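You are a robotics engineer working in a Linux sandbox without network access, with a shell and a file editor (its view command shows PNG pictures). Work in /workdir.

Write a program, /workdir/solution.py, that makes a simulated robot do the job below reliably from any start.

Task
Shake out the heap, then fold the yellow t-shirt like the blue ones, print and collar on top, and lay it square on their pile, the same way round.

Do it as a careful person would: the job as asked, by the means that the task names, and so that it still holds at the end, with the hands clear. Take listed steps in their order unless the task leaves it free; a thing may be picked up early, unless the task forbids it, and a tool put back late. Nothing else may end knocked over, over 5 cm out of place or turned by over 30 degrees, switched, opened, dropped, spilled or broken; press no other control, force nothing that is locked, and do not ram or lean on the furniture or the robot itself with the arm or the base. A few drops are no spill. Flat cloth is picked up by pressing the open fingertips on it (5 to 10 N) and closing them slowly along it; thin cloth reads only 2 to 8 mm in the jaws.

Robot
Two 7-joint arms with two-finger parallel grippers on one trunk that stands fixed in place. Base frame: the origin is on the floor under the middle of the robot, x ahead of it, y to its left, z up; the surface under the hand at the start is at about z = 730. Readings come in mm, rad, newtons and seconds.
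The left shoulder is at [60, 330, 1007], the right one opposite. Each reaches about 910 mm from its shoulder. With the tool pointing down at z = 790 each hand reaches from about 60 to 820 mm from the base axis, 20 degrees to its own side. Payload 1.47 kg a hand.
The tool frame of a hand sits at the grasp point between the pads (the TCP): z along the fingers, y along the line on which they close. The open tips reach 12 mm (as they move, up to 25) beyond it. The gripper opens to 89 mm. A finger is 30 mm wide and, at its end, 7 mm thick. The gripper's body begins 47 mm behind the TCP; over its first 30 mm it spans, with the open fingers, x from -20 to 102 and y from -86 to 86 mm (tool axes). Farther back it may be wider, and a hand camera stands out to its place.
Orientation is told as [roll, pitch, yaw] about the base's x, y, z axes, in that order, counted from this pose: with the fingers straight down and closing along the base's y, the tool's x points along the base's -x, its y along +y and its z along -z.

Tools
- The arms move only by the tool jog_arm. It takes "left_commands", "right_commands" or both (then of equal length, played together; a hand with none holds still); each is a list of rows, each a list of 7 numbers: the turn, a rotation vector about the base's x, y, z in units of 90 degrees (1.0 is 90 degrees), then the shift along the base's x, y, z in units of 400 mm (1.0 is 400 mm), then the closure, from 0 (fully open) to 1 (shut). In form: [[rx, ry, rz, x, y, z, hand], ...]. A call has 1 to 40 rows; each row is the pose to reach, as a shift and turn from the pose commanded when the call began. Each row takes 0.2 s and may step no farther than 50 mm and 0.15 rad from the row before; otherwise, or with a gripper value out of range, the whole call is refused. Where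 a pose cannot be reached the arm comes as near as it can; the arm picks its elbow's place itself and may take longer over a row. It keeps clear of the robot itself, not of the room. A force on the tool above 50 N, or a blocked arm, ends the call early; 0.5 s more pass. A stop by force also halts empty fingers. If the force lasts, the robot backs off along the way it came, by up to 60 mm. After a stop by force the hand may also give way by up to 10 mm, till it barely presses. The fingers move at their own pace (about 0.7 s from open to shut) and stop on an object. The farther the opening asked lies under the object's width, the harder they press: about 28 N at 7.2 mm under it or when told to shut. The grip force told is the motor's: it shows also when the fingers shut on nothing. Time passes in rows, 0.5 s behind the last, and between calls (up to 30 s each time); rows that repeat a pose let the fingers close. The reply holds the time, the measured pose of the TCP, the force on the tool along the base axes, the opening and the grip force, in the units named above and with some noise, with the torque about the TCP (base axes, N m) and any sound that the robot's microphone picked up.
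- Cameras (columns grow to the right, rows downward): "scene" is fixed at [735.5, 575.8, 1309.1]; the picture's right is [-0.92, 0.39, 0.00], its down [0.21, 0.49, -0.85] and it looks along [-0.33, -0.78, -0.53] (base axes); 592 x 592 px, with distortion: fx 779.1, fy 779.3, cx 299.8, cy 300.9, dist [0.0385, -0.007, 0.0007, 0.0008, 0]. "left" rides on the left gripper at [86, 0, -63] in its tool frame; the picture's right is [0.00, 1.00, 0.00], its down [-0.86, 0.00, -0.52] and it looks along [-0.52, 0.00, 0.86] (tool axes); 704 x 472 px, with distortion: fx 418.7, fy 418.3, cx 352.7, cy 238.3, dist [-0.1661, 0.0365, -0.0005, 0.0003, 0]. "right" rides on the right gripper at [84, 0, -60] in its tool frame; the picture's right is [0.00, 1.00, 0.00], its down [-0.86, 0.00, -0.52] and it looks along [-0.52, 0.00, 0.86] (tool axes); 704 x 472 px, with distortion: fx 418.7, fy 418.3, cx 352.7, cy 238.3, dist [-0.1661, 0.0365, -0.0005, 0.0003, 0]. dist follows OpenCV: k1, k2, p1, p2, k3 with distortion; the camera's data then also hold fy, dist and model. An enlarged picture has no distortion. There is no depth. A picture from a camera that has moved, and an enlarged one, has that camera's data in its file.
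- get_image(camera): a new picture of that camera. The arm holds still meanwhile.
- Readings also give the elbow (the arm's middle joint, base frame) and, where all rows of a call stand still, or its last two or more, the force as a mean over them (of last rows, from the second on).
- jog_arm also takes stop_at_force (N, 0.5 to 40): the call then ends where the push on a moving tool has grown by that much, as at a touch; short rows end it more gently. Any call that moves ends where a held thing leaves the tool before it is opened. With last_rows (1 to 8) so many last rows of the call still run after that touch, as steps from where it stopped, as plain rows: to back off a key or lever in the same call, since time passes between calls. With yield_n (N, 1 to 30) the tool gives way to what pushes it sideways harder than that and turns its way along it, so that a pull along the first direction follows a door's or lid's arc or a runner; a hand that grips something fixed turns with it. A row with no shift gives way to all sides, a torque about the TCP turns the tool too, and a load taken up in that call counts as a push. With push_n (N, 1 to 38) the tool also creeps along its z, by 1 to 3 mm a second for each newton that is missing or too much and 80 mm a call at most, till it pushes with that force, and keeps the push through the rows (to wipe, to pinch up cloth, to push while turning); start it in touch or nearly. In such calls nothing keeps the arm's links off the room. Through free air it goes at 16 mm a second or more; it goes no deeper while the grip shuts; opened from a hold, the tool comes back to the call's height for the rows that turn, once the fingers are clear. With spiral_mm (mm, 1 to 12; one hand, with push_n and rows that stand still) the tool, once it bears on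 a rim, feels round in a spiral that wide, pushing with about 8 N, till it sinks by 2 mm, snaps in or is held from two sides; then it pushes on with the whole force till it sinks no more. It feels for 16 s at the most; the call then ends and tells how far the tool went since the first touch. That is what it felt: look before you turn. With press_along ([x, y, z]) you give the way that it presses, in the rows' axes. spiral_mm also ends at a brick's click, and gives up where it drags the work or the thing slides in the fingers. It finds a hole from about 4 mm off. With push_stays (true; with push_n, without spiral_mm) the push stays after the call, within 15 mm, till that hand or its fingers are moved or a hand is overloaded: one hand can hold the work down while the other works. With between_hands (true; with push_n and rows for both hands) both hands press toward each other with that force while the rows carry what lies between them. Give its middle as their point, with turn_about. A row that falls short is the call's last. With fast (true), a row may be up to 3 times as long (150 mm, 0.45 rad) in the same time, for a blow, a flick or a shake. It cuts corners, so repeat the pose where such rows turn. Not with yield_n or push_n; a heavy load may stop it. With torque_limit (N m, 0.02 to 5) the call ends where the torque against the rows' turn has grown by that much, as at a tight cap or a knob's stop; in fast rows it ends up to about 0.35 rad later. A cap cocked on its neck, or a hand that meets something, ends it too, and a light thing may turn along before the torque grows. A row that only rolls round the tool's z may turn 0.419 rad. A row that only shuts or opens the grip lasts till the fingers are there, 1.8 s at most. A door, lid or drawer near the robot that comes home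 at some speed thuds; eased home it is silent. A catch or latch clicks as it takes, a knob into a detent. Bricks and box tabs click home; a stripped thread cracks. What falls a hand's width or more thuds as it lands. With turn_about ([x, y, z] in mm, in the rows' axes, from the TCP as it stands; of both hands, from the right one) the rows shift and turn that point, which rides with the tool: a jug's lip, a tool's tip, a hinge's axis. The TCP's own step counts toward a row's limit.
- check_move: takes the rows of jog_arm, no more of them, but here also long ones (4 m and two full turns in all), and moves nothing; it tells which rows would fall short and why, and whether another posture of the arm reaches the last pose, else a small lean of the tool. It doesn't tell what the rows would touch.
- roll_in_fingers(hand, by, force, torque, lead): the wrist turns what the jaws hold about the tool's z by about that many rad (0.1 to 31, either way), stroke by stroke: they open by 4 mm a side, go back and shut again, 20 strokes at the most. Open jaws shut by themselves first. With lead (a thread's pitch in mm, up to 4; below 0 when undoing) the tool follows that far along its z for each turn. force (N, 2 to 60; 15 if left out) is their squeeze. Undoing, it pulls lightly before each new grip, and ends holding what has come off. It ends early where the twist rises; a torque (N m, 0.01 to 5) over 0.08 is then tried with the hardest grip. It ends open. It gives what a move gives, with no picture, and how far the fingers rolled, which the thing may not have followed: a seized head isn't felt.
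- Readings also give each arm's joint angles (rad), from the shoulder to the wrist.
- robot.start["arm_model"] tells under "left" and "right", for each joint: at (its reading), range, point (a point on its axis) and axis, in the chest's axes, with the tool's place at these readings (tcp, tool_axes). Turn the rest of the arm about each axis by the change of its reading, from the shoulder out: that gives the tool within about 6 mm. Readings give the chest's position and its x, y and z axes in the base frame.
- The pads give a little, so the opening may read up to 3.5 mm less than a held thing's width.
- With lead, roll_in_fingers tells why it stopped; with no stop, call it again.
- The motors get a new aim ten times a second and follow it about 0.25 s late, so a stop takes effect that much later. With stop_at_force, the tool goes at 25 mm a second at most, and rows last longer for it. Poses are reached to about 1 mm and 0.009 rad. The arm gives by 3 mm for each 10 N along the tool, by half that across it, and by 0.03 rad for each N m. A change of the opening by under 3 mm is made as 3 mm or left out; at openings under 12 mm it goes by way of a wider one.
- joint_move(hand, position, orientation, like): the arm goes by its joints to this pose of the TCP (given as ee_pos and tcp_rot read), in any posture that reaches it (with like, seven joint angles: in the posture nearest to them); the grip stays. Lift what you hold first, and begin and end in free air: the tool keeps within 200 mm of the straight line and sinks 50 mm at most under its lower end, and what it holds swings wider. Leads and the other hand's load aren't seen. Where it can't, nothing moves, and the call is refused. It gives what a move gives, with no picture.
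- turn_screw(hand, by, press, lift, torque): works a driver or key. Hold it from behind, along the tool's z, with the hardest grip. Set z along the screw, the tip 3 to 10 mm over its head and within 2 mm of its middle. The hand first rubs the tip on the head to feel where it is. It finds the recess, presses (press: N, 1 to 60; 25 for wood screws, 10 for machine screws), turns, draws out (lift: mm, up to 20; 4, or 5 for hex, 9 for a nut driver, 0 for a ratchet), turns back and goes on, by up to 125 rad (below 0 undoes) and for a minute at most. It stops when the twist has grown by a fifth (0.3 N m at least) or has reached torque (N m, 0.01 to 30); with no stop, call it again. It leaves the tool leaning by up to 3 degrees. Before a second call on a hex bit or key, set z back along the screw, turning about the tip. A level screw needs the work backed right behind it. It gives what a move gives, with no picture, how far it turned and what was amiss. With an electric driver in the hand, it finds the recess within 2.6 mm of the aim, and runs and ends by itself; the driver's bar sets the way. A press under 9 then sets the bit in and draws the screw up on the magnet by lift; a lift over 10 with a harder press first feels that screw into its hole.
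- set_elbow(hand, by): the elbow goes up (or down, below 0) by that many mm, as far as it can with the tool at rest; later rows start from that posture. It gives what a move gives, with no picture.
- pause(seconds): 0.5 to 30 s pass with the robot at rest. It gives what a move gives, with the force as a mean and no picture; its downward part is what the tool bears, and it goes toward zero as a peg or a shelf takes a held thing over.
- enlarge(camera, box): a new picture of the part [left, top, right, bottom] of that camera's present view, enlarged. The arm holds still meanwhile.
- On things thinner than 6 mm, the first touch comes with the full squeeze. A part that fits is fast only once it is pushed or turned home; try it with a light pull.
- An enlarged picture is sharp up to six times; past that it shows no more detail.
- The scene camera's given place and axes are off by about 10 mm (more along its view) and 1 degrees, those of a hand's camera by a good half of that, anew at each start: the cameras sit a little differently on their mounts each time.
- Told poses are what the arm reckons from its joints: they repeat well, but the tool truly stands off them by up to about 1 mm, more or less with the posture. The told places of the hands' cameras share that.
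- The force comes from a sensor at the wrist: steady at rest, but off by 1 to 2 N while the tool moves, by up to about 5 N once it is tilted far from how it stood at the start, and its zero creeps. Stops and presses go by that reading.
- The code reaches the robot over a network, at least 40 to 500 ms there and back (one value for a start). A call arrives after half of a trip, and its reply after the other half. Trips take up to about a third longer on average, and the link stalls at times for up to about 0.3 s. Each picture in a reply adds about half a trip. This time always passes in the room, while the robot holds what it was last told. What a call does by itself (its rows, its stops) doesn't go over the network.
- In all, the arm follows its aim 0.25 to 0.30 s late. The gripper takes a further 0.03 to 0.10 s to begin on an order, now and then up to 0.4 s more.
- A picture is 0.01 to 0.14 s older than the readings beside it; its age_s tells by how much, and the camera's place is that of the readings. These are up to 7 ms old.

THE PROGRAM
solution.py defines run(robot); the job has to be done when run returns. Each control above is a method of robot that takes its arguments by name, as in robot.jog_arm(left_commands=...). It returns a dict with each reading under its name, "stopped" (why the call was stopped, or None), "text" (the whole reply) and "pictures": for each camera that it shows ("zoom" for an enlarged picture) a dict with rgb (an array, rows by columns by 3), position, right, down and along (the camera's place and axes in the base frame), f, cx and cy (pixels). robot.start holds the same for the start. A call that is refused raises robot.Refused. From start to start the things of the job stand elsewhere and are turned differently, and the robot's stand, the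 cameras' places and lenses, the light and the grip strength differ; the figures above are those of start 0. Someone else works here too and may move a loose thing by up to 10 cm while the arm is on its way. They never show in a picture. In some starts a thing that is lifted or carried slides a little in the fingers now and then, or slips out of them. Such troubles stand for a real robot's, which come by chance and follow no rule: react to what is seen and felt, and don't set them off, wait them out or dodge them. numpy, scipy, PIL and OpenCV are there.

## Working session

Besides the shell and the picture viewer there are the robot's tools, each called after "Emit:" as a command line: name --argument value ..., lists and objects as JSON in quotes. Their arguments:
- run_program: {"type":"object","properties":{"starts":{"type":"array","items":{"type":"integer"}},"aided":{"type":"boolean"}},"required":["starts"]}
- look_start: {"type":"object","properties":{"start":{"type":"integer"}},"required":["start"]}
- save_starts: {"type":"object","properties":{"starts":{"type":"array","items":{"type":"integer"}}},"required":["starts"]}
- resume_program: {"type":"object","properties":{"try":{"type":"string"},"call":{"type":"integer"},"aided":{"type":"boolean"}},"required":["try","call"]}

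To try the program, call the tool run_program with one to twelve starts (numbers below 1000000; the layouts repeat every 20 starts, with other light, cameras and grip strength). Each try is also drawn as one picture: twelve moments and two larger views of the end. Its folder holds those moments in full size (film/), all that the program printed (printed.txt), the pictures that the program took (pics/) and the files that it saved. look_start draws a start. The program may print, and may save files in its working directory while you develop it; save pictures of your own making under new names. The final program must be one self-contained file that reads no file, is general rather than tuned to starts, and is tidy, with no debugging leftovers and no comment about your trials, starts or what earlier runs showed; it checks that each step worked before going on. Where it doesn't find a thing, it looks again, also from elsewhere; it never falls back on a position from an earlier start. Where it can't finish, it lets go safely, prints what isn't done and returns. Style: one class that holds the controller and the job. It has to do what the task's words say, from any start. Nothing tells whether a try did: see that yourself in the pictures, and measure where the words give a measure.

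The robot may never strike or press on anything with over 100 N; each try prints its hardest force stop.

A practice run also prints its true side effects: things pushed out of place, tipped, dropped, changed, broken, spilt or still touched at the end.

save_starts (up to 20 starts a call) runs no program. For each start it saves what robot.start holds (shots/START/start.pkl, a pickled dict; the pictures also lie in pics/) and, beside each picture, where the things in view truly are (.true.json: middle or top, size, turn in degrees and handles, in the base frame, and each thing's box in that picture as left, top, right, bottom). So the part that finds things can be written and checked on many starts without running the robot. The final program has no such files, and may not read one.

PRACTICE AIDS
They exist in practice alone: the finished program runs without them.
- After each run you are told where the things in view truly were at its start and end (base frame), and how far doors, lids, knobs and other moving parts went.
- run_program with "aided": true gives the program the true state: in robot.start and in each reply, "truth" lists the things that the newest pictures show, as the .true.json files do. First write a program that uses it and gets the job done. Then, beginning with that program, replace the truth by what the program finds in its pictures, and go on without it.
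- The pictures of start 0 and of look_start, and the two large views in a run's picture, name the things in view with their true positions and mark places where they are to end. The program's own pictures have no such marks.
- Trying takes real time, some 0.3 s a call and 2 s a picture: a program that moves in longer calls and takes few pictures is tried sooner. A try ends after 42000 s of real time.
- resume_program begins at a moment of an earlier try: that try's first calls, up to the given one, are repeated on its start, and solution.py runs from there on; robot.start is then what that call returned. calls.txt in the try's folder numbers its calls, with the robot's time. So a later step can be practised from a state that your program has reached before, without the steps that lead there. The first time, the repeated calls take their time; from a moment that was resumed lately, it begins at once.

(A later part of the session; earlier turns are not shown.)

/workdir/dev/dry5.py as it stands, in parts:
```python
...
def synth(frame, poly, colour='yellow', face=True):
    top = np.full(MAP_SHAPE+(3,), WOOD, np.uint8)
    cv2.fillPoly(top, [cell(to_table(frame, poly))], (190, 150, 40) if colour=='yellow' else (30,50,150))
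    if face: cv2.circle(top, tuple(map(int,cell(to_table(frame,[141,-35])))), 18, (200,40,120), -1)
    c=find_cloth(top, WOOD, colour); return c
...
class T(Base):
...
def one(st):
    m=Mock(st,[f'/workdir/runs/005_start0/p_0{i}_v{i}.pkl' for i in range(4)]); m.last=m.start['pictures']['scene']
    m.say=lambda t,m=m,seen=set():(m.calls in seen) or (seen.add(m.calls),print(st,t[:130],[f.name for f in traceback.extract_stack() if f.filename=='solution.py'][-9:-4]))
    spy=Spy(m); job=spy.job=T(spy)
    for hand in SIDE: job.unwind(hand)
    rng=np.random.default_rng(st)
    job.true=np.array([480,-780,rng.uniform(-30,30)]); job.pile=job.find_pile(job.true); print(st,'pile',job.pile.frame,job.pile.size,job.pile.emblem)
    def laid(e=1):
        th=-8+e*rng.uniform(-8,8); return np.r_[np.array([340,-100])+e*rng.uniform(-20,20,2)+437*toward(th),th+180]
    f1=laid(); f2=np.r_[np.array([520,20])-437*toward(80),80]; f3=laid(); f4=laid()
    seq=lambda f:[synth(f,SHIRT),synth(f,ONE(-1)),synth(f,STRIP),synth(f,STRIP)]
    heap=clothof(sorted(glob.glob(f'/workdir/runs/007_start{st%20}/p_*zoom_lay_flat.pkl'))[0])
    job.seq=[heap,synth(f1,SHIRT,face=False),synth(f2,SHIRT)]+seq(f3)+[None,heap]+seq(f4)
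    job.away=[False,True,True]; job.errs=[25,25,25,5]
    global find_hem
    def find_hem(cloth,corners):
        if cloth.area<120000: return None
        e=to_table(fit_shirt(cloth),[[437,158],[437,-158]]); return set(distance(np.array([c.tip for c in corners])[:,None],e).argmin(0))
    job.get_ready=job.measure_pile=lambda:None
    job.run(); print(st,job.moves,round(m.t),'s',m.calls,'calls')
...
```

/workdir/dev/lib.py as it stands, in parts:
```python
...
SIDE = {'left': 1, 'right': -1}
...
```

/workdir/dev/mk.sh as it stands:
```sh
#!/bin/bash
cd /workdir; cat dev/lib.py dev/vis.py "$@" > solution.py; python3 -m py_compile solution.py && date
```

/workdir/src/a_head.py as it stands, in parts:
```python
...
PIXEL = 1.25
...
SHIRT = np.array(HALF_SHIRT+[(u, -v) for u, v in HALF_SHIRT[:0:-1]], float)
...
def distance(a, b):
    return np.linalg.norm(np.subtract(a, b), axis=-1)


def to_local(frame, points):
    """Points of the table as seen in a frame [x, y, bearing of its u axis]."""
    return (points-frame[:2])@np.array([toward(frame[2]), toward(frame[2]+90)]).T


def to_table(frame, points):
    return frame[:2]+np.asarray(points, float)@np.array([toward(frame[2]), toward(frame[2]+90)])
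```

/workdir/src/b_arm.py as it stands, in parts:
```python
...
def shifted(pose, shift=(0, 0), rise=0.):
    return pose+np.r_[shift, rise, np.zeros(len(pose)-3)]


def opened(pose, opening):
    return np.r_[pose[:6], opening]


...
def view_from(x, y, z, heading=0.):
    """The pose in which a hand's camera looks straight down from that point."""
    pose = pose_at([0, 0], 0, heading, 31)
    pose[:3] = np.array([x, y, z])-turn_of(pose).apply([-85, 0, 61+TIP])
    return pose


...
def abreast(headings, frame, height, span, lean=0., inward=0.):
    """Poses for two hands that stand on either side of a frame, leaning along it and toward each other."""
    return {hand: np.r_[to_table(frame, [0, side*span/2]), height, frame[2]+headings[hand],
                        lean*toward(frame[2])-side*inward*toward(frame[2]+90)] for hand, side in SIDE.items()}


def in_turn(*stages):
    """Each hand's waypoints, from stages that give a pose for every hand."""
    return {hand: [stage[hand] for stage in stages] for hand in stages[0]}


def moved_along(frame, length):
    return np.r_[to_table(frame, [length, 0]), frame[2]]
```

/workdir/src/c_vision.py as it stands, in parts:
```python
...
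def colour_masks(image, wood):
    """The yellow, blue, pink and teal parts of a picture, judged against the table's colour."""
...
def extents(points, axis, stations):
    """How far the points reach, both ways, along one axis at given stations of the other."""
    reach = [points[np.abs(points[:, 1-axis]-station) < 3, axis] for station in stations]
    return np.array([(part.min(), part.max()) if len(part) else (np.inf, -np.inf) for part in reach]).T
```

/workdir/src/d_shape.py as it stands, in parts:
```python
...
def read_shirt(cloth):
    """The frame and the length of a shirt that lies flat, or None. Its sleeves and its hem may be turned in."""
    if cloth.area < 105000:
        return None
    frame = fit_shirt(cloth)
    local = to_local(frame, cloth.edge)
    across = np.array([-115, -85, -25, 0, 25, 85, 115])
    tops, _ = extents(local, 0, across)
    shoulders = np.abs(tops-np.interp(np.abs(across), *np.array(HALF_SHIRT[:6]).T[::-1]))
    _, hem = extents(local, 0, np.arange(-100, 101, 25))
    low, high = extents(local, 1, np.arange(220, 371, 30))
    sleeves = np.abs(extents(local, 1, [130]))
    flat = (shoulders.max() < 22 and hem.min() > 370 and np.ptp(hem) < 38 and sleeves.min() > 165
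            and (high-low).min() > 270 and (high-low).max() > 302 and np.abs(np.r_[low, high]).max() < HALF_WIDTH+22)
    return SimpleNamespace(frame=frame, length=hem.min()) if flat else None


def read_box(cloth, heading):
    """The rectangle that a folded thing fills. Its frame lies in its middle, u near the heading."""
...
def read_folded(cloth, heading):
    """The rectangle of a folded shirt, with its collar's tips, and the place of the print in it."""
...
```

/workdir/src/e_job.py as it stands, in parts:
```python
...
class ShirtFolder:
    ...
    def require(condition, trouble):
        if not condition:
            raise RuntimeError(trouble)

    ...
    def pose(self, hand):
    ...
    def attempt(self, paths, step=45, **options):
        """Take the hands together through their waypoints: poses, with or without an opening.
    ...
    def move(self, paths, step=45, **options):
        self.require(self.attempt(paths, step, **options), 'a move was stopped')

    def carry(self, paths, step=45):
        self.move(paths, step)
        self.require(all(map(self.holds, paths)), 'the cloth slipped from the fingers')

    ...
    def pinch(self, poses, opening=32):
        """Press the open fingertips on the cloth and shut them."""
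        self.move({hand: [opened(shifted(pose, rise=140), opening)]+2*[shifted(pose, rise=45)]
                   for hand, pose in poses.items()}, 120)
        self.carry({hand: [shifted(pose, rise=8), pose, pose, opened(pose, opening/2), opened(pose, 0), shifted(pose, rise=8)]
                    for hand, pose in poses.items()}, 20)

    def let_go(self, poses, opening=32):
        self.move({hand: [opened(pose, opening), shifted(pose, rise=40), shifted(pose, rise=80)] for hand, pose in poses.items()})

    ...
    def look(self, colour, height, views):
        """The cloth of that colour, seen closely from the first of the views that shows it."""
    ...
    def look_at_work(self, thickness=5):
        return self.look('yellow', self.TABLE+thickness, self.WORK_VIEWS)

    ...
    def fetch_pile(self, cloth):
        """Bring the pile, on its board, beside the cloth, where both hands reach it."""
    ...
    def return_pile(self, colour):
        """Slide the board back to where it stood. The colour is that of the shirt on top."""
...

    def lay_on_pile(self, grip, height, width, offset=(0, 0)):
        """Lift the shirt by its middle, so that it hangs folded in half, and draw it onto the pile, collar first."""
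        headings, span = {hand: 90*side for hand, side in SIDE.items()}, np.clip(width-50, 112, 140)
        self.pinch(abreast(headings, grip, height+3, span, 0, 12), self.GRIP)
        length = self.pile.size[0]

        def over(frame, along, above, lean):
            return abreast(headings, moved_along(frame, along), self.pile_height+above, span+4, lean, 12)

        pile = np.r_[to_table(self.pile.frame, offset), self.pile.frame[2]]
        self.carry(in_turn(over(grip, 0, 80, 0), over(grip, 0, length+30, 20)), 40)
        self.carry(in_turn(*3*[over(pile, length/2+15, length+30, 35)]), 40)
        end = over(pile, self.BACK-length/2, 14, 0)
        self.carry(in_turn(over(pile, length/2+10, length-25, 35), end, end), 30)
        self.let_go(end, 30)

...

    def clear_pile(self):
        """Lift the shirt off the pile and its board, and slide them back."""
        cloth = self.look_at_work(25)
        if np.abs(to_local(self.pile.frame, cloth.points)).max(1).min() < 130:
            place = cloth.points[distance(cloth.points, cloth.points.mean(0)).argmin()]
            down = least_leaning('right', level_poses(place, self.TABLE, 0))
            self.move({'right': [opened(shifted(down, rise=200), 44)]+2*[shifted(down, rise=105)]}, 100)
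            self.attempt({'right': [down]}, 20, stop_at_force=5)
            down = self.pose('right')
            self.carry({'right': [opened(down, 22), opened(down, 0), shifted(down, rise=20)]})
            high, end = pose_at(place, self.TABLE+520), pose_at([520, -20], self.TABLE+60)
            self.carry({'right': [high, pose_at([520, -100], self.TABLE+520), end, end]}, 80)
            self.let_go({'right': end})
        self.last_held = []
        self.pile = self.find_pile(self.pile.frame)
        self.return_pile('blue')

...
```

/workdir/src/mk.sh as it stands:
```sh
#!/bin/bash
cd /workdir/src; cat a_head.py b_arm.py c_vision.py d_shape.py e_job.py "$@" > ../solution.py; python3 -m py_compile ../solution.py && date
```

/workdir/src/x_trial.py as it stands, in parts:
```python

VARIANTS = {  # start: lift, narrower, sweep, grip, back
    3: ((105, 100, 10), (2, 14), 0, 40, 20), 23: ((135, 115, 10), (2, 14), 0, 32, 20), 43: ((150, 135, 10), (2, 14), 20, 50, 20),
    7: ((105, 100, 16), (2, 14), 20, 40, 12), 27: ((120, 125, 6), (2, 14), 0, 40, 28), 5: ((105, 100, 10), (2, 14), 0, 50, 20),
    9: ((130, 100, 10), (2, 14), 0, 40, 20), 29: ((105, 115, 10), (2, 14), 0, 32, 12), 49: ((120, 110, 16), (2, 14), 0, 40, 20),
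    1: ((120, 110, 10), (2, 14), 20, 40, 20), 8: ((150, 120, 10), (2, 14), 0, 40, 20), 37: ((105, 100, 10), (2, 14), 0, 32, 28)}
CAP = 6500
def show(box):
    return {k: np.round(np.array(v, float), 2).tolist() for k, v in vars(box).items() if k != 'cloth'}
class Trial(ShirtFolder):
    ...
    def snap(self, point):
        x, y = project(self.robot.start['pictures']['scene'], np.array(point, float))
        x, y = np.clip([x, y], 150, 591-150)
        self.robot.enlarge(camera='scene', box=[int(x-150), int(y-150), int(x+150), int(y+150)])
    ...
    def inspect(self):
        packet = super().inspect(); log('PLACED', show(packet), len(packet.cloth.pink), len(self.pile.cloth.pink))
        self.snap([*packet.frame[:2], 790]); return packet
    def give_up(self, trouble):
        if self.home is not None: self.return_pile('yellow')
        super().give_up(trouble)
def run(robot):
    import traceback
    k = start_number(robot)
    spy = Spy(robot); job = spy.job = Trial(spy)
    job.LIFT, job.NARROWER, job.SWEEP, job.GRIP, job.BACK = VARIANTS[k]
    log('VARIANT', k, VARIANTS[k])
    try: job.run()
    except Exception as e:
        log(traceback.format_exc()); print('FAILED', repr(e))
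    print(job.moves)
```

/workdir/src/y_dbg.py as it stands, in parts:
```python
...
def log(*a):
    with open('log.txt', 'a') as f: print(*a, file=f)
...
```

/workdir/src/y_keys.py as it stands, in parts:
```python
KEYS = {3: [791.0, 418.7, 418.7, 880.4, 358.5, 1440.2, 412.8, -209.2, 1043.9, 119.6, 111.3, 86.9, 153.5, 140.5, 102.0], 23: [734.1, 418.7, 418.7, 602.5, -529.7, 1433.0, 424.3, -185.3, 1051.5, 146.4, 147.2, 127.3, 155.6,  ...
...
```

```bash
cd /workdir/src; sed -i 's/(high-low).max() > 302/(high-low).max() > 304/' d_shape.py; python3 - <<'E'
s=open('e_job.py').read()
def rep(a,b):
    global s
    assert s.count(a)==1,(s.count(a),a); s=s.replace(a,b)
i=s.index("    def lay_on_pile("); j=s.index("    def clear_pile(")
s=s[:i]+'''    def lay_on_pile(self, grip, width):
        """Lift the strip by its middle, so that it hangs folded in half, and draw it onto the pile, collar first."""
        headings, span = {hand: 90*side for hand, side in SIDE.items()}, np.clip(width-50, 112, 140)
        self.pinch(abreast(headings, grip, self.TABLE+3, span, 0, 12), self.GRIP)
        pile, length = self.pile.frame, self.pile.size[0]

        def over(frame, along, above, lean):
            return abreast(headings, moved_along(frame, along), self.pile_height+above, span+4, lean, 12)

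        self.carry(in_turn(over(grip, 0, 80, 0), over(grip, 0, length+30, 20)), 40)
        self.carry(in_turn(*3*[over(pile, length/2+15, length+30, 35)]), 40)
        end = over(pile, self.BACK-length/2, 14, 0)
        self.carry(in_turn(over(pile, length/2+10, length-25, 35), end, end), 30)
        self.let_go(end, 30)

    def inspect(self):
        """The rectangle of the shirt on the pile, with whether it is neat and whether it is square with the pile."""
        pile = self.pile
        cloth = self.look('yellow', self.pile_height+12, [view_from(*pile.frame[:2]-[20, 0], 1300), *self.WORK_VIEWS])
        packet = read_folded(cloth, pile.frame[2])
        packet.neat = (np.abs(packet.size-pile.size-14).max() < 18 and packet.sticking_out < 15 and packet.fill > 0.9
                       and len(cloth.pink) > 0.45*len(pile.cloth.pink) and distance(packet.emblem, pile.emblem) < 28)
        packet.square = ((np.abs(to_local(pile.frame, cloth.edge))-pile.size/2).max() < 28
                         and colour_masks(cloth.top, self.wood).blue.sum()*PIXEL**2 < 3200)
        return packet

    def stack(self, cloth, strip):
        """Fetch the pile, and fold the strip in half onto it."""
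        self.fetch_pile(cloth)
        cloth = self.look_at_work(8)
        strip = read_box(cloth, strip.frame[2])
        local = to_local(strip.frame, cloth.edge)
        middle = local[:, 0].max()-self.pile.size[0]-13
        low, high = np.median(extents(local, 1, middle+np.array([-15, 0, 15])), axis=1)
        self.require(140 < high-low < 220, 'the folded sides have come open')
        self.lay_on_pile(np.r_[to_table(strip.frame, [middle, (low+high)/2]), strip.frame[2]], high-low)
        packet = self.inspect()
        self.require(packet.neat, "the shirt isn't folded neatly")
        self.require(packet.square, "the shirt doesn't lie square on the pile")

'''+s[j:]
open('e_job.py','w').write(s)
s=open('x_trial.py').read()
i=s.index("VARIANTS"); j=s.index("def show(")
s=s[:i]+'''VARIANTS = {  # start: flip, lift, end, grip
    3: ((60, 258), (150, 145, 10), 4, 52), 23: ((60, 245), (150, 135, 10), 10, 52), 7: ((40, 266), (165, 160, 10), 4, 58),
    27: ((-90, 300), (150, 150, 10), -4, 52), 5: ((75, 262), (135, 135, 10), 4, 58), 1: ((-90, 300), (150, 145, 16), 4, 46),
    0: ((60, 258), (150, 145, 10), 10, 52), 4: ((60, 258), (165, 150, 10), 4, 52), 6: ((45, 255), (150, 140, 10), -4, 58),
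    12: ((60, 258), (150, 145, 4), 4, 52), 13: ((45, 255), (150, 135, 10), 4, 52), 16: ((60, 258), (140, 140, 10), 10, 52)}
CAP = 8500
'''+s[j:]
rep("""    def lay_on_pile(self, grip, height, width, offset=(0, 0)):
        log('GRIP', grip, width, offset); super().lay_on_pile(grip, height, width, offset)
""","""    def lay_on_pile(self, grip, width):
        log('GRIP', grip, width); super().lay_on_pile(grip, width)
    def smooth_hem(self, shirt):
        log('SMOOTH', shirt); return super().smooth_hem(shirt)
    def pat(self):
        for along in (-75, 45):
            over = lambda z: {h: opened(p, 45) for h, p in abreast({h: 90*s for h, s in SIDE.items()}, moved_along(self.pile.frame, along), self.pile_height+z, 112, 12, 12).items()}
            self.move(in_turn(over(130), over(50)), 100); self.attempt(in_turn(over(5)), 20, stop_at_force=5)
            self.move({h: [shifted(self.pose(h), rise=70)] for h in SIDE})
""")
rep("""        self.snap([*packet.frame[:2], 790]); return packet
""","""        self.snap([*packet.frame[:2], 790])
        if time.time()-self.robot.t0 < 8500:
            self.pat(); packet = super().inspect(); log('PATTED', show(packet)); self.snap([*packet.frame[:2], 790])
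        if self.k in (3, 27) and time.time()-self.robot.t0 < 8500:
            self.clear_pile(); self.look_at_work(); raise TimeoutError
        return packet
""")
rep("job.LIFT, job.NARROWER, job.SWEEP, job.GRIP, job.BACK = VARIANTS[k]","job.k = k; job.FLIP, job.LIFT, job.END, job.GRIP = VARIANTS[k]")
rep("""        if self.home is not None: self.return_pile('yellow')
""","""        if self.home is not None and 'shirt' in str(trouble): self.return_pile('yellow')
""")
open('x_trial.py','w').write(s)
s=open('../dev/dry5.py').read()
rep("synth(f2,SHIRT)]+seq(f3)","synth(f2,SHIRT),synth(f3,np.minimum(SHIRT,[395,999]))]+seq(f3)")
rep("job.errs=[25,25,25,5]","job.errs=[35,35,5,5]; job.k=0")
rep("def laid(e=1):\n        th=-8+e*rng.uniform(-8,8); return np.r_[np.array([340,-100])","def laid(e=1):\n        th=-8+e*rng.uniform(-8,8); return np.r_[np.array([325,-100])")
open('../dev/dry5.py','w').write(s)
E
./mk.sh y_dbg.py y_keys.py x_trial.py; cd ../dev; python3 -u dry5.py 3 9 5 8 1 7 2>&1 | cut -c1-230; python3 - <<'E'
exec(open('/workdir/src/y_keys.py').read()); print(sorted(KEYS))
E
```

```text
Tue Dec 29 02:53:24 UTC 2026
3 pile [ 479.9 -780.1  -24.7] [216.  176.3] [-32.9  35.9]
9 pile [ 480.  -779.9   22.1] [216.1 176.9] [-33.1  34.9]
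3 MOCK call 65 row 7 left short by 7 at [ 359. -369.  932.] q [ 0.9  0.5  0.3  1.5 -0.4  0.8  3.1] ['fold_and_stack', 'stack', 'inspect', 'pat', 'move']
put_down NoneType: None
3 MOCK call 66 row 0 left short by 6 at [ 359. -370.  852.] q [ 0.9  0.5  0.3  1.5 -0.4  0.8  3.1] ['run', 'fold_and_stack', 'put_down']
3 MOCK call 67 row 0 left short by 7 at [ 359. -370.  902.] q [ 0.9  0.5  0.3  1.5 -0.4  0.8  3.1] ['run', 'fold_and_stack', 'clear_pile', 'look_at_work', 'retire']
put_down NoneType: None
5 pile [ 479.8 -780.1   18.2] [215.5 175.9] [-33.2  34.6]
3 MOCK call 129 row 7 left short by 7 at [ 358. -375.  932.] q [ 0.9  0.5  0.3  1.5 -0.4  0.8  3.1] ['fold_and_stack', 'stack', 'inspect', 'pat', 'move']
Not done: folding the shirt and stacking it neatly, because a move was stopped.
put_down RuntimeError: a move was stopped
3 MOCK call 130 row 0 left short by 7 at [ 359. -376.  852.] q [ 0.9  0.5  0.3  1.5 -0.4  0.8  3.1] ['run', 'give_up', 'give_up', 'put_down']
3 MOCK call 131 row 6 arms near (np.float64(11.651252534044787), 'hand', 'knuckles') ['run', 'give_up', 'give_up', 'slide_board', 'move']
3 MOCK call 132 row 0 arms near (np.float64(-60.83582046492396), 'hand', 'wrist') ['run', 'give_up', 'give_up', 'slide_board']
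3 MOCK call 133 row 0 arms near (np.float64(-68.33947785460694), 'hand', 'fore') ['run', 'give_up', 'give_up', 'slide_board', 'move']
3 MOCK call 134 row 0 left short by 8 at [ 359. -376.  902.] q [ 0.9  0.5  0.3  1.5 -0.4  0.8  3.1] ['run', 'give_up', 'give_up', 'retire']
3 ['shaken', 'turned', 'laid', 'smoothed', 'shaken'] 308 s 138 calls
8 pile [ 480.  -779.9  -10.3] [216.1 176.4] [-32.9  34.6]
put_down NoneType: None
put_down NoneType: None
1 pile [ 479.9 -779.9    0.8] [216.1 175.1] [-33.2  35.3]
7 pile [ 480.2 -780.     7.3] [216.1 176.8] [-33.6  34.5]
put_down NoneType: None
multiprocessing.pool.RemoteTraceback: 
"""
Traceback (most recent call last):
  File "/workdir/dev/dry5.py", line 53, in one
    job.run(); print(st,job.moves,round(m.t),'s',m.calls,'calls')
    ~~~~~~~^^
  File "solution.py", line 1031, in run
  File "solution.py", line 1009, in fold_and_stack
  File "solution.py", line 979, in stack
  File "solution.py", line 1121, in inspect
  File "solution.py", line 966, in inspect
  File "solution.py", line 338, in colour_masks
AttributeError: 'NoneType' object has no attribute 'max'
"""

The above exception was the direct cause of the following exception:

Traceback (most recent call last):
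  File "/workdir/dev/dry5.py", line 55, in <module>
    Pool(2).map(one,list(map(int,sys.argv[1:])))
    ~~~~~~~~~~~^^^^^^^^^^^^^^^^^^^^^^^^^^^^^^^^^
AttributeError: 'NoneType' object has no attribute 'max'
[0, 1, 2, 3, 4, 5, 6, 7, 8, 9, 10, 11, 12, 13, 14, 15, 16, 17, 18, 19, 22, 23, 27, 29, 37, 42, 43, 49, 57]
```

```bash
cd /workdir/src; ls -la; wc -l *.py; cat mk.sh
```

```text
total 104
drwxr-xr-x  2 agent agent  4096 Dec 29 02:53 .
drwxr-xr-x 10 agent agent  4096 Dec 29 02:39 ..
-rw-r--r--  1 agent agent  2141 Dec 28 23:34 a_head.py
-rw-r--r--  1 agent agent  6121 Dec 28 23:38 b_arm.py
-rw-r--r--  1 agent agent 11129 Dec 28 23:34 c_vision.py
-rw-r--r--  1 agent agent  4175 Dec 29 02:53 d_shape.py
-rw-r--r--  1 agent agent 27808 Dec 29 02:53 e_job.py
-rw-r--r--  1 agent agent  6344 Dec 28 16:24 f_exp.py
-rwxr-xr-x  1 agent agent   152 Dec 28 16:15 mk.sh
-rw-r--r--  1 agent agent  2539 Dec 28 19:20 x_board.py
-rw-r--r--  1 agent agent  2191 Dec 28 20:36 x_dry.py
-rw-r--r--  1 agent agent  3950 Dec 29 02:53 x_trial.py
-rw-r--r--  1 agent agent  2339 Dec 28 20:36 y_dbg.py
-rw-r--r--  1 agent agent  3606 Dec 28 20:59 y_keys.py
-rw-r--r--  1 agent agent    47 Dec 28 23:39 z_run.py
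   63 a_head.py
  142 b_arm.py
  236 c_vision.py
   77 d_shape.py
  518 e_job.py
  123 f_exp.py
   36 x_board.py
   40 x_dry.py
   67 x_trial.py
   31 y_dbg.py
    6 y_keys.py
    4 z_run.py
 1343 total
#!/bin/bash
cd /workdir/src; cat a_head.py b_arm.py c_vision.py d_shape.py e_job.py "$@" > ../solution.py; python3 -m py_compile ../solution.py && date
```

```bash
cd /workdir/src; cat e_job.py
```

```text
# ---------------------------------------------------------------- the job

class ShirtFolder:
    """The steps of the job. A step that didn't work raises RuntimeError."""

    TABLE = 730.
    PARK = {'left': pose_at([400, 380], 1050, 70), 'right': pose_at([450, -250], 1100)}
    WORK_VIEWS = [view_from(520, -170, 1450), view_from(600, -400, 1450), view_from(500, -700, 1350)]
    HANG = 420.                             # the line over which the shirt hangs
    SHAKEN = np.array([345., -195, 0])      # where a shake leaves the held edge, and the way the cloth lies
    LAID = np.array([355., -100, -8])       # the same for the hem of the shirt that is to be folded
    MOST_SPREADS, MOST_FOLDS = 18, 3

    def __init__(self, robot):
        self.robot = robot
        self.state = robot.start
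        self.opening = dict.fromkeys(SIDE, FULL_OPENING)
        self.mount = np.zeros(6)
        self.wood = None
        self.pile_height = self.TABLE+50
        self.pile = None                    # its rectangle, as last seen
        self.home = None                    # its first frame, while it is away from there
        self.last_held = []
        self.moves = []                     # how the cloth has been spread so far
        self.left_to_do = 'shaking out, folding and stacking the shirt'

    @staticmethod
    def require(condition, trouble):
        if not condition:
            raise RuntimeError(trouble)

    # ------------------------------------------------------------ moving

    def pose(self, hand):
        turn = Rotation.from_euler('xyz', self.state[hand+'_tcp_rot'])
        way = turn.apply([0, 0, -1])
        lean = np.degrees(np.arccos(min(-way[2], 1)))*unit(way[:2])
        tip = self.state[hand+'_ee_pos']+TIP*way
        heading = (turn_of([0, 0, 0, 0, *lean]).inv()*turn).as_rotvec(degrees=True)[2]
        outward = bearing(tip-SHOULDER[hand])
        return np.r_[tip, outward+wrap(heading-outward), lean]

    def holds(self, hand):
        return self.opening[hand] == 0 and self.state[hand+'_gripper_width'] > 1

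    def attempt(self, paths, step=45, **options):
        """Take the hands together through their waypoints: poses, with or without an opening.

        Step is the length of a row, for all waypoints or for each. True if nothing stopped the move.
        """
        count = len(next(iter(paths.values())))
        steps = np.broadcast_to(step, count)
        rows = {hand: [opened(self.pose(hand), self.opening[hand])] for hand in paths}
        for k in range(count):
            legs = {hand: (rows[hand][-1], within_reach(hand, np.r_[path[k], rows[hand][-1][6]][:7]))
                    for hand, path in paths.items()}
            parts = 1
            for start, end in legs.values():
                tilt, spin = np.radians(distance(start[4:6], end[4:6])), np.radians(end[3]-start[3])
                parts = max(parts, (distance(start[:3], end[:3])+TIP*tilt)/steps[k],
                            np.hypot(tilt, spin)/(0.0027*max(steps[k], 45)))
            for hand, (start, end) in legs.items():
                rows[hand] += [opened(row, end[6]) for row in np.linspace(start, end, int(np.ceil(parts))+1)[1:]]
        if steps.max() > 46:
            options['fast'] = True
        return all(self.send({hand: rows[hand][first:first+40] for hand in rows}, options)
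                   for first in range(1, len(rows[hand]), 40))

    def send(self, rows, options):
        commands = {}
        for hand, poses in rows.items():
            now = self.pose(hand)
            commands[hand+'_commands'] = [
                [*(turn_of(pose)*turn_of(now).inv()).as_rotvec(degrees=True)/90,
                 *(tcp_of(pose)-tcp_of(now))/400, 1-pose[6]/FULL_OPENING] for pose in poses]
        try:
            self.state = self.robot.jog_arm(**commands, **options)
        except self.robot.Refused:
            return False
        for hand, poses in rows.items():
            width = self.state[hand+'_gripper_width']
            if not self.state['stopped']:
                self.opening[hand] = poses[-1][6]
            elif width > 20 or self.opening[hand]:
                self.opening[hand] = min(width, FULL_OPENING)
        return not self.state['stopped'] and all(
            distance(self.pose(hand)[:3], poses[-1][:3]) < 20 for hand, poses in rows.items())

    def move(self, paths, step=45, **options):
        self.require(self.attempt(paths, step, **options), 'a move was stopped')

    def carry(self, paths, step=45):
        self.move(paths, step)
        self.require(all(map(self.holds, paths)), 'the cloth slipped from the fingers')

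    def unwind(self, hand):
        """Park a hand with its joints in the middle of their ranges."""
        pose = self.PARK[hand]
        try:
            self.state = self.robot.joint_move(
                hand=hand, position=list(tcp_of(pose)), orientation=list(turn_of(pose).as_euler('xyz')),
                like=[0.1, -0.3, 0, 2.0, 0, 1.3, np.radians(pose[3])])
        except self.robot.Refused:
            self.attempt({hand: [pose, pose]}, 100)

    def retire(self, right):
        """Park the left hand and take the right one, open, to a pose."""
        paths = {}
        for hand, goal in (('left', self.PARK['left']), ('right', right)):
            raised = self.pose(hand)
            raised[2] = max(raised[2], self.TABLE+170)
            aside = shifted(raised, [0, SIDE[hand]*max(150-SIDE[hand]*raised[1], 0)])
            paths[hand] = [raised, aside, opened(goal, FULL_OPENING), goal, goal]
        stopped = not self.attempt(paths, 140)
        twisted = [hand for hand in SIDE if stopped or np.abs(self.state[hand+'_joint angles'])[[0, 2]].max() > 1.5]
        for hand in sorted(twisted, key=lambda hand: self.pose(hand)[0]):
            self.unwind(hand)
        if twisted:
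            self.move({hand: path[2:] for hand, path in paths.items()}, 100)

    def pinch(self, poses, opening=32):
        """Press the open fingertips on the cloth and shut them."""
        self.move({hand: [opened(shifted(pose, rise=140), opening)]+2*[shifted(pose, rise=45)]
                   for hand, pose in poses.items()}, 120)
        self.carry({hand: [shifted(pose, rise=8), pose, pose, opened(pose, opening/2), opened(pose, 0), shifted(pose, rise=8)]
                    for hand, pose in poses.items()}, 20)

    def let_go(self, poses, opening=32):
        self.move({hand: [opened(pose, opening), shifted(pose, rise=40), shifted(pose, rise=80)] for hand, pose in poses.items()})

    def put_down(self):
        """Lay down whatever the hands still hold, and let go."""
        for hand in filter(self.holds, SIDE):
            pose = self.pose(hand)
            if pose[2] > self.TABLE+250:
                pose[:2] = self.HANG-35, np.clip(pose[1], -440, 50)
            pose[2] = min(pose[2], self.TABLE+(15 if pose[1] > -450 and self.home is None else 90))
            self.attempt({hand: [pose, pose]}, 80)
        self.attempt({hand: [opened(self.pose(hand), 45), shifted(self.pose(hand), rise=50)] for hand in SIDE})
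        self.last_held = []

    # ------------------------------------------------------------ looking

    def picture(self, box=None):
        if box is None:
            return remount(self.robot.get_image(camera='right')['pictures']['right'], self.mount)
        return remount(self.robot.enlarge(camera='right', box=box)['pictures']['zoom'], self.mount)

    def get_ready(self):
        """Free the wrists, and learn how the right hand's camera sits."""
        for hand in SIDE:
            self.unwind(hand)
        pictures = []
        for view in ((500, -620, 1150), (500, -700, 1230, -75), (500, -430, 1400), (520, -170, 1230, 65)):
            self.move({'right': 2*[view_from(*view)]}, 100)
            pictures.append(self.picture())
        self.mount = mounting_error(pictures, self.TABLE)

    def look(self, colour, height, views):
        """The cloth of that colour, seen closely from the first of the views that shows it."""
        for view in views:
            self.retire(view)
            picture = self.picture()
            top = overhead(picture, height)
            self.wood = table_colour(top)
            cloth = find_cloth(top, self.wood, colour)
            if cloth:
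                spots = project(picture, at_height(cloth.edge, height))
                last = np.tile(picture['rgb'].shape[1::-1], 2)-1
                picture = self.picture(np.clip(np.r_[spots.min(0)-20, spots.max(0)+20], 0, last).astype(int).tolist())
                cloth = find_cloth(overhead(picture, height), self.wood, colour)
            if cloth:
                cloth.picture = picture
                return cloth
        raise RuntimeError(f'no {colour} cloth is in sight')

    def look_at_work(self, thickness=5):
        return self.look('yellow', self.TABLE+thickness, self.WORK_VIEWS)

    def front_faces_away(self, middle):
        """Whether the fixed camera sees the print on the far side of the shirt that hangs at that point."""
        picture = self.robot.get_image(camera='scene')['pictures']['scene']
        masks = colour_masks(picture['rgb'], table_colour(overhead(picture, self.TABLE)))
        among_yellow = cv2.morphologyEx(masks.yellow.astype(np.uint8), cv2.MORPH_CLOSE, np.ones((61, 61), np.uint8))
        spots = np.argwhere((masks.pink | masks.teal) & (among_yellow > 0))[:, ::-1]
        return (distance(spots, project(picture, middle)) < 120).sum() > 40

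    def find_pile(self, near):
        """The pile's rectangle, with u pointing to the collar, from straight above."""
        views = [view_from(*near[:2], 1350), view_from(500, -450, 1400), view_from(600, -800, 1300)]
        middle = self.look('blue', self.pile_height, views).points.mean(0)
        cloth = self.look('blue', self.pile_height-4, [view_from(*middle-[20, 0], 1200)])
        self.require(len(cloth.pink) > 50, "the pile's print is not in sight")
        pile = max((read_box(cloth, heading) for heading in (0, 90)), key=lambda box: box.size[0])
        return read_folded(cloth, wrap(pile.frame[2]+180*(to_local(pile.frame, cloth.printed.mean(0))[0] > 0)))

    def measure_pile(self):
        """Find the pile, and its height from two views of its print."""
        above = self.find_pile([500, -700]).cloth
        aside = self.look('blue', self.pile_height-4, [view_from(*above.points.mean(0)+[-40, 160], 1200)])
        self.require(len(aside.pink) > 50, "the pile's print is not in sight")
        sights = []
        for cloth in (above, aside):
            ray = at_height(cloth.pink.mean(0), self.pile_height-4)-cloth.picture['position']
            sights += [cloth.picture, ray[None]@camera_axes(cloth.picture).T]
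        self.pile_height += crossing_height(*sights, self.pile_height-4)[0][0]
        self.pile = self.find_pile(above.points.mean(0))

    # ------------------------------------------------------------ shaking out

    def on_table(self, tip):
        return tip[0] > 285 and tip[1] < 118

    def drag_in(self, cloth):
        """Lift the cloth by one tip and draw it out along the middle of the table."""
        tips = [corner.tip for corner in sorted(find_corners(cloth), key=lambda corner: corner.fill)]
        for tip in tips+[cloth.edge[distance(cloth.edge, [500, -200]).argmin()]]:
            poses, costs = pinch_options('right', *hold_at(cloth, tip, 24), self.TABLE)
            if self.on_table(tip) and len(poses):
                self.pinch({'right': poses[costs.argmin()]}, 44)
                high, end = pose_at([560, -20], self.TABLE+570, 20, 50), pose_at([420, -400], self.TABLE+12, -70)
                self.carry({'right': [high, high, end, end]}, 100)
                self.last_held = []
                return self.let_go({'right': end})
        raise RuntimeError('the shirt is out of reach')

    def hang_up(self, poses, middle, opening):
        """Pinch, and lift the cloth clear with the hands side by side. Gives their headings and their span."""
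        self.pinch(poses, opening)
        line = poses['left'][:2]-poses['right'][:2]
        span, turn = max(np.linalg.norm(line), LEAST_SPAN), wrap(90-bearing(line))
        headings = {hand: poses[hand][3]+turn for hand in SIDE}
        frame = np.array([self.HANG, middle, 0])
        halfway = abreast(headings, (frame+np.r_[poses['right'][:2]+line/2, -turn])/2, self.TABLE+280, span)
        for hand in SIDE:
            halfway[hand][4:] = poses[hand][4:]/2
        self.carry(in_turn(halfway, abreast(headings, frame, self.TABLE+490, span, 25)), 100)
        return headings, span

    def fling(self, headings, span, end, lead_in):
        """Swing the hanging cloth out, and draw it back over the table till the held edge is at the end frame.

        The lead-in comes first, as stages of (way ahead of the end, height, lean).
        """
        swing = lead_in+[(425, 520, 55), (375, 310, 40), (215, 100, 15)]
        stages = [abreast(headings, moved_along(end, ahead), self.TABLE+height, span, lean) for ahead, height, lean in swing]
        stages += 2*[abreast(headings, end, self.TABLE+10, span-6)]
        stages = [within_twist(stage) for stage in stages]
        self.carry(in_turn(*stages), len(swing)*[149]+[65, 65])
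        self.let_go(stages[-1])
        self.last_held = [pose[:2] for pose in stages[-1].values()]

    def shake(self, poses):
        """Lift the cloth by two tips, pull it taut, shake it and fling it out."""
        middle = self.SHAKEN[1]
        headings, span = self.hang_up(poses, middle, 42)
        wide = abreast(headings, np.array([self.HANG, middle, 0]), self.TABLE+490, min(span+200, 520), 25)
        self.attempt(in_turn(wide), 10, stop_at_force=3.5)
        self.require(all(map(self.holds, SIDE)), 'the cloth slipped from the fingers')
        span = max(self.pose('left')[1]-self.pose('right')[1]-12, LEAST_SPAN)
        shaking = [(135+60*way, 500+35*way, 25) for way in (1, 1, -1, -1, 1, 1, -1)]
        self.fling(headings, span, self.SHAKEN, shaking+[(55, 490, 25)])
        return 'shaken'

    FLIP = (60, 258)

    def lay_by_hem(self, poses, cloth):
        """Lift the shirt by its hem and lay it face up: with the collar far, or else ready for a change of hands.

        Where this turns the shirt over, the hem is left slack and the corners turn inward, or it would roll up.
        """
        line = poses['left'][:2]-poses['right'][:2]
        lay_ahead = (cloth.points.mean(0)-poses['right'][:2])@toward(bearing(line)-90) > 0
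        headings, span = self.hang_up(poses, self.LAID[1], 32)
        self.carry(in_turn(*2*[abreast(headings, np.array([self.HANG, self.LAID[1], 0]), self.TABLE+490, 272, 25)]))
        goes_ahead = self.moves[-1] == 'turned' or self.front_faces_away([self.HANG, self.LAID[1], self.TABLE+220])
        span, end = np.clip(span+22, 280, 302), self.LAID
        if goes_ahead != lay_ahead:
            headings = {hand: headings[hand]+side*self.FLIP[0]*(1 if lay_ahead else -1) for hand, side in SIDE.items()}
            span, end = self.FLIP[1], moved_along(self.LAID, 20)
        if goes_ahead:
            self.fling(headings, span, end, 3*[(55, 490, 25)])
            return 'laid'
        stages = []
        for y, height, turn in ((-200, 470, 30), (-300, 400, 60), (-140, 170, 75), (0, 10, 80), (0, 10, 80)):
            stages.append(within_twist(abreast(headings, np.array([520, y, turn]), self.TABLE+height, span-6)))
        self.carry(in_turn(*stages), 80)
        self.let_go(stages[-1])
        self.last_held = [pose[:2] for pose in stages[-1].values()]
        return 'turned'

    def smooth_hem(self, shirt):
        """Brush a hem that has curled up back down, with the open fingertips just clear of the flat cloth."""
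        def over(u, height):
            frame = np.r_[to_table(shirt.frame, [u, 0]), wrap(shirt.frame[2]-180)]
            return {hand: opened(pose, 70) for hand, pose in
                    abreast(dict.fromkeys(SIDE, 0), frame, self.TABLE+height, 200, -18).items()}

        start, end = shirt.length-60, SHIRT_LENGTH+10
        self.move(in_turn(over(start, 140), over(start, 40), over(start, 40)), 120)
        self.move(in_turn(over(start, 6), over(start, 6), over(end, 4), over(end, 40), over(end, 90)), [20, 20, 20, 45, 45])
        return 'smoothed'

    def open_further(self, cloth):
        """Make the move that promises most toward a flat shirt, and tell which it was."""
        shaken = 'shaken' in self.moves
        stuck = shaken and self.moves[::-1][:self.moves[::-1].index('shaken')].count('laid') > 2
        choices = spreading_holds(cloth, self.last_held, self.moves[-1:] in (['laid'], ['turned']))
        choices = [choice for choice in choices if not (stuck and choice[2])]
        for a, b, whole_hem in choices[self.moves[-3:].count('failed')//2:][:5]:
            whole_hem = whole_hem and shaken
            body_beyond = (cloth.points.mean(0)-b)@toward(bearing(a-b)-90) > 0
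            if body_beyond != (len(cloth.printed) > 60):
                a, b = b, a
            holds = [hold_at(cloth, tip, 16 if whole_hem else 24) for tip in (a, b)]
            poses = self.on_table(a) and self.on_table(b) and pinch_pair(*holds, self.TABLE, 200*whole_hem)
            if poses:
                return self.lay_by_hem(poses, cloth) if whole_hem else self.shake(poses)
        self.drag_in(cloth)
        return 'dragged'

    def lay_flat(self):
        """Shake the shirt out till it lies flat and face up, with its collar far. Gives the cloth and its frame."""
        while True:
            cloth = self.look_at_work()
            shirt = read_shirt(cloth)
            in_place = (shirt and len(cloth.printed) > 60 and abs(wrap(shirt.frame[2]-180-self.LAID[2])) < 14
                        and distance(to_table(shirt.frame, [SHIRT_LENGTH-20, 0]), self.LAID[:2]) < 55)
            if in_place and shirt.length > SHIRT_LENGTH-20:
                return cloth, shirt.frame
            self.require(len(self.moves) < self.MOST_SPREADS, "the shirt doesn't come to lie flat")
            try:
                curled = in_place and self.moves[-2:] != 2*['smoothed']
                self.moves.append(self.smooth_hem(shirt) if curled else self.open_further(cloth))
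            except RuntimeError:
                self.moves.append('failed')
                self.put_down()

    # ------------------------------------------------------------ folding

    LIFT = (150, 145, 10)
    END = 4
    NARROWER = (10, 0)
    GRIP = 52
    BACK = 9

    def fold_side(self, frame, side, shoulder, hem):
        """Raise the crease between two places till the side hangs free, and lay it back with the side underneath."""
        heading, outward = wrap(frame[2]-180), side*toward(frame[2]+90)
        poses = {hand: least_leaning(hand, level_poses(to_table(frame, place), self.TABLE, heading)[2:])
                 for hand, place in (('right', shoulder), ('left', hem))}
        self.pinch(poses)
        height, inward, stretch = self.LIFT

        def crease(inward, height):
            return {hand: shifted(pose, -SIDE[hand]*stretch/2*toward(heading)-inward*outward, height)
                    for hand, pose in poses.items()}

        self.carry(in_turn(crease(inward, height)), 40)
        end = crease(self.END, 10)
        self.carry(in_turn(crease(28, 22), end, end), 30)
        self.let_go(end, 28)

    def fold_sides(self, cloth, frame):
        """Fold both sides under, each with its sleeve; at the shoulders, which spread later, a little farther."""
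        widths = self.pile.size[1]-np.array(self.NARROWER)
        local = to_local(frame, cloth.edge)
        across = np.array([0, np.median(extents(local, 1, [310, 330, 350]).mean(0))])-widths/2
        for side in (-1, 1):
            top, bottom = extents(local, 0, across)
            self.fold_side(frame, side, [top[0]+20, across[0]], [bottom[1]-26, across[1]])
            cloth = self.look_at_work(8)
            local = to_local(frame, cloth.edge)
            self.require(cloth.area > 55000 and (side*local[:, 1]).max() < widths[0]/2+40, "a side didn't fold under")
            across = np.median(extents(local, 1, [60, 80, 100, 330, 350, 370])[0].reshape(2, 3), axis=1)+widths
        strip = read_box(cloth, wrap(frame[2]-180))
        self.require(strip.size[0] > 365 and abs(strip.size[1]-self.pile.size[1]) < 30 and strip.sticking_out < 22,
                     "the sides aren't folded straight")
        return cloth, strip

    # ------------------------------------------------------------ stacking

    def slide_board(self, start, goal):
        """Slide the board under the pile from one frame to another, with two fingertips on its edge."""
        side = np.sign(start[1]-goal[1])
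        ways = [distance(start[:2], goal[:2])*toward(frame[2]-90*side) for frame in (start, goal)]
        course = CubicHermiteSpline([0, 1], [start[:2], goal[:2]], ways)
        path = []
        for part, gap in [(0, 60)]+[(part, 34) for part in np.linspace(0, 1, 9)]:
            behind = bearing(course(part, 1))+180*side
            place = course(part)+(self.pile.size[1]/2+gap)*toward(behind)
            path.append(least_leaning('right', level_poses(place, self.TABLE-3, behind)))
        self.move({'right': [opened(shifted(path[0], rise=170), 70)]+2*[shifted(path[0], rise=80)]}, 100)
        self.attempt({'right': [shifted(path[0], rise=3)]}, 20, stop_at_force=8)
        if self.pose('right')[2] < path[0][2]+9:
            away = shifted(path[-1], 20*toward(goal[2]+90*side), 5)
            self.move({'right': [*path, path[-1], away, shifted(away, rise=90)]}, [10, 10]+10*[20]+[45])

    def fetch_pile(self, cloth):
        """Bring the pile, on its board, beside the cloth, where both hands reach it."""
        self.pile = self.find_pile(self.pile.frame)
        self.home = self.pile.frame
        turn = np.clip(-self.home[2]/2, 0, 12)
        beside = cloth.edge[cloth.edge[:, 0] < 600, 1].min()
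        goal = np.array([450, beside-self.pile.size[1]/2-45-1.7*turn, turn])
        for _ in range(3):
            self.slide_board(self.pile.frame, goal)
            self.pile = self.find_pile(goal)
            if self.pile.frame[1] > goal[1]-50:
                return
        raise RuntimeError("the pile's board doesn't slide")

    def return_pile(self, colour):
        """Slide the board back to where it stood. The colour is that of the shirt on top."""
        for _ in range(3):
            self.slide_board(self.pile.frame, self.home)
            top = self.look(colour, self.pile_height+5, [view_from(*self.home[:2]+[0, 100], 1350), *self.WORK_VIEWS])
            self.pile.frame = read_box(top, self.home[2]).frame
            if abs(self.pile.frame[1]-self.home[1]) < 35:
                self.home = None
                return
        raise RuntimeError("the pile's board isn't back in its place")

    def lay_on_pile(self, grip, width):
        """Lift the strip by its middle, so that it hangs folded in half, and draw it onto the pile, collar first."""
        headings, span = {hand: 90*side for hand, side in SIDE.items()}, np.clip(width-50, 112, 140)
        self.pinch(abreast(headings, grip, self.TABLE+3, span, 0, 12), self.GRIP)
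        pile, length = self.pile.frame, self.pile.size[0]

        def over(frame, along, above, lean):
            return abreast(headings, moved_along(frame, along), self.pile_height+above, span+4, lean, 12)

        self.carry(in_turn(over(grip, 0, 80, 0), over(grip, 0, length+30, 20)), 40)
        self.carry(in_turn(*3*[over(pile, length/2+15, length+30, 35)]), 40)
        end = over(pile, self.BACK-length/2, 14, 0)
        self.carry(in_turn(over(pile, length/2+10, length-25, 35), end, end), 30)
        self.let_go(end, 30)

    def inspect(self):
        """The rectangle of the shirt on the pile, with whether it is neat and whether it is square with the pile."""
        pile = self.pile
        cloth = self.look('yellow', self.pile_height+12, [view_from(*pile.frame[:2]-[20, 0], 1300), *self.WORK_VIEWS])
        packet = read_folded(cloth, pile.frame[2])
        packet.neat = (np.abs(packet.size-pile.size-14).max() < 18 and packet.sticking_out < 15 and packet.fill > 0.9
                       and len(cloth.pink) > 0.45*len(pile.cloth.pink) and distance(packet.emblem, pile.emblem) < 28)
        packet.square = ((np.abs(to_local(pile.frame, cloth.edge))-pile.size/2).max() < 28
                         and colour_masks(cloth.top, self.wood).blue.sum()*PIXEL**2 < 3200)
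        return packet

    def stack(self, cloth, strip):
        """Fetch the pile, and fold the strip in half onto it."""
        self.fetch_pile(cloth)
        cloth = self.look_at_work(8)
        strip = read_box(cloth, strip.frame[2])
        local = to_local(strip.frame, cloth.edge)
        middle = local[:, 0].max()-self.pile.size[0]-13
        low, high = np.median(extents(local, 1, middle+np.array([-15, 0, 15])), axis=1)
        self.require(140 < high-low < 220, 'the folded sides have come open')
        self.lay_on_pile(np.r_[to_table(strip.frame, [middle, (low+high)/2]), strip.frame[2]], high-low)
        packet = self.inspect()
        self.require(packet.neat, "the shirt isn't folded neatly")
        self.require(packet.square, "the shirt doesn't lie square on the pile")

    def clear_pile(self):
        """Lift the shirt off the pile and its board, and slide them back."""
        cloth = self.look_at_work(25)
        if np.abs(to_local(self.pile.frame, cloth.points)).max(1).min() < 130:
            place = cloth.points[distance(cloth.points, cloth.points.mean(0)).argmin()]
            down = least_leaning('right', level_poses(place, self.TABLE, 0))
            self.move({'right': [opened(shifted(down, rise=200), 44)]+2*[shifted(down, rise=105)]}, 100)
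            self.attempt({'right': [down]}, 20, stop_at_force=5)
            down = self.pose('right')
            self.carry({'right': [opened(down, 22), opened(down, 0), shifted(down, rise=20)]})
            high, end = pose_at(place, self.TABLE+520), pose_at([520, -20], self.TABLE+60)
            self.carry({'right': [high, pose_at([520, -100], self.TABLE+520), end, end]}, 80)
            self.let_go({'right': end})
        self.last_held = []
        self.pile = self.find_pile(self.pile.frame)
        self.return_pile('blue')

    # ------------------------------------------------------------ the whole job

    def fold_and_stack(self):
        """Shake, fold and stack; a fold that goes wrong is shaken out and begun anew."""
        for folds in range(1, self.MOST_FOLDS+1):
            self.left_to_do = 'shaking out, folding and stacking the shirt'
            flat = self.lay_flat()
            try:
                self.left_to_do = 'folding the shirt and stacking it neatly'
                return self.stack(*self.fold_sides(*flat))
            except RuntimeError:
                if folds == self.MOST_FOLDS or len(self.moves) > self.MOST_SPREADS-3:
                    raise
            self.put_down()
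            if self.home is not None:
                self.clear_pile()

    def give_up(self, trouble):
        print(f'Not done: {self.left_to_do}, because {trouble}.')
        self.put_down()
        try:
            if self.home is not None:
                self.slide_board(self.pile.frame, self.home)
            self.retire(self.PARK['right'])
        except RuntimeError as more:
            print(f'Not done: tidying up, because {more}.')

    def run(self):
        try:
            self.get_ready()
            self.measure_pile()
            self.fold_and_stack()
            self.left_to_do = 'putting the pile back in its place'
            self.return_pile('yellow')
            self.retire(self.PARK['right'])
        except RuntimeError as trouble:
            self.give_up(trouble)
```

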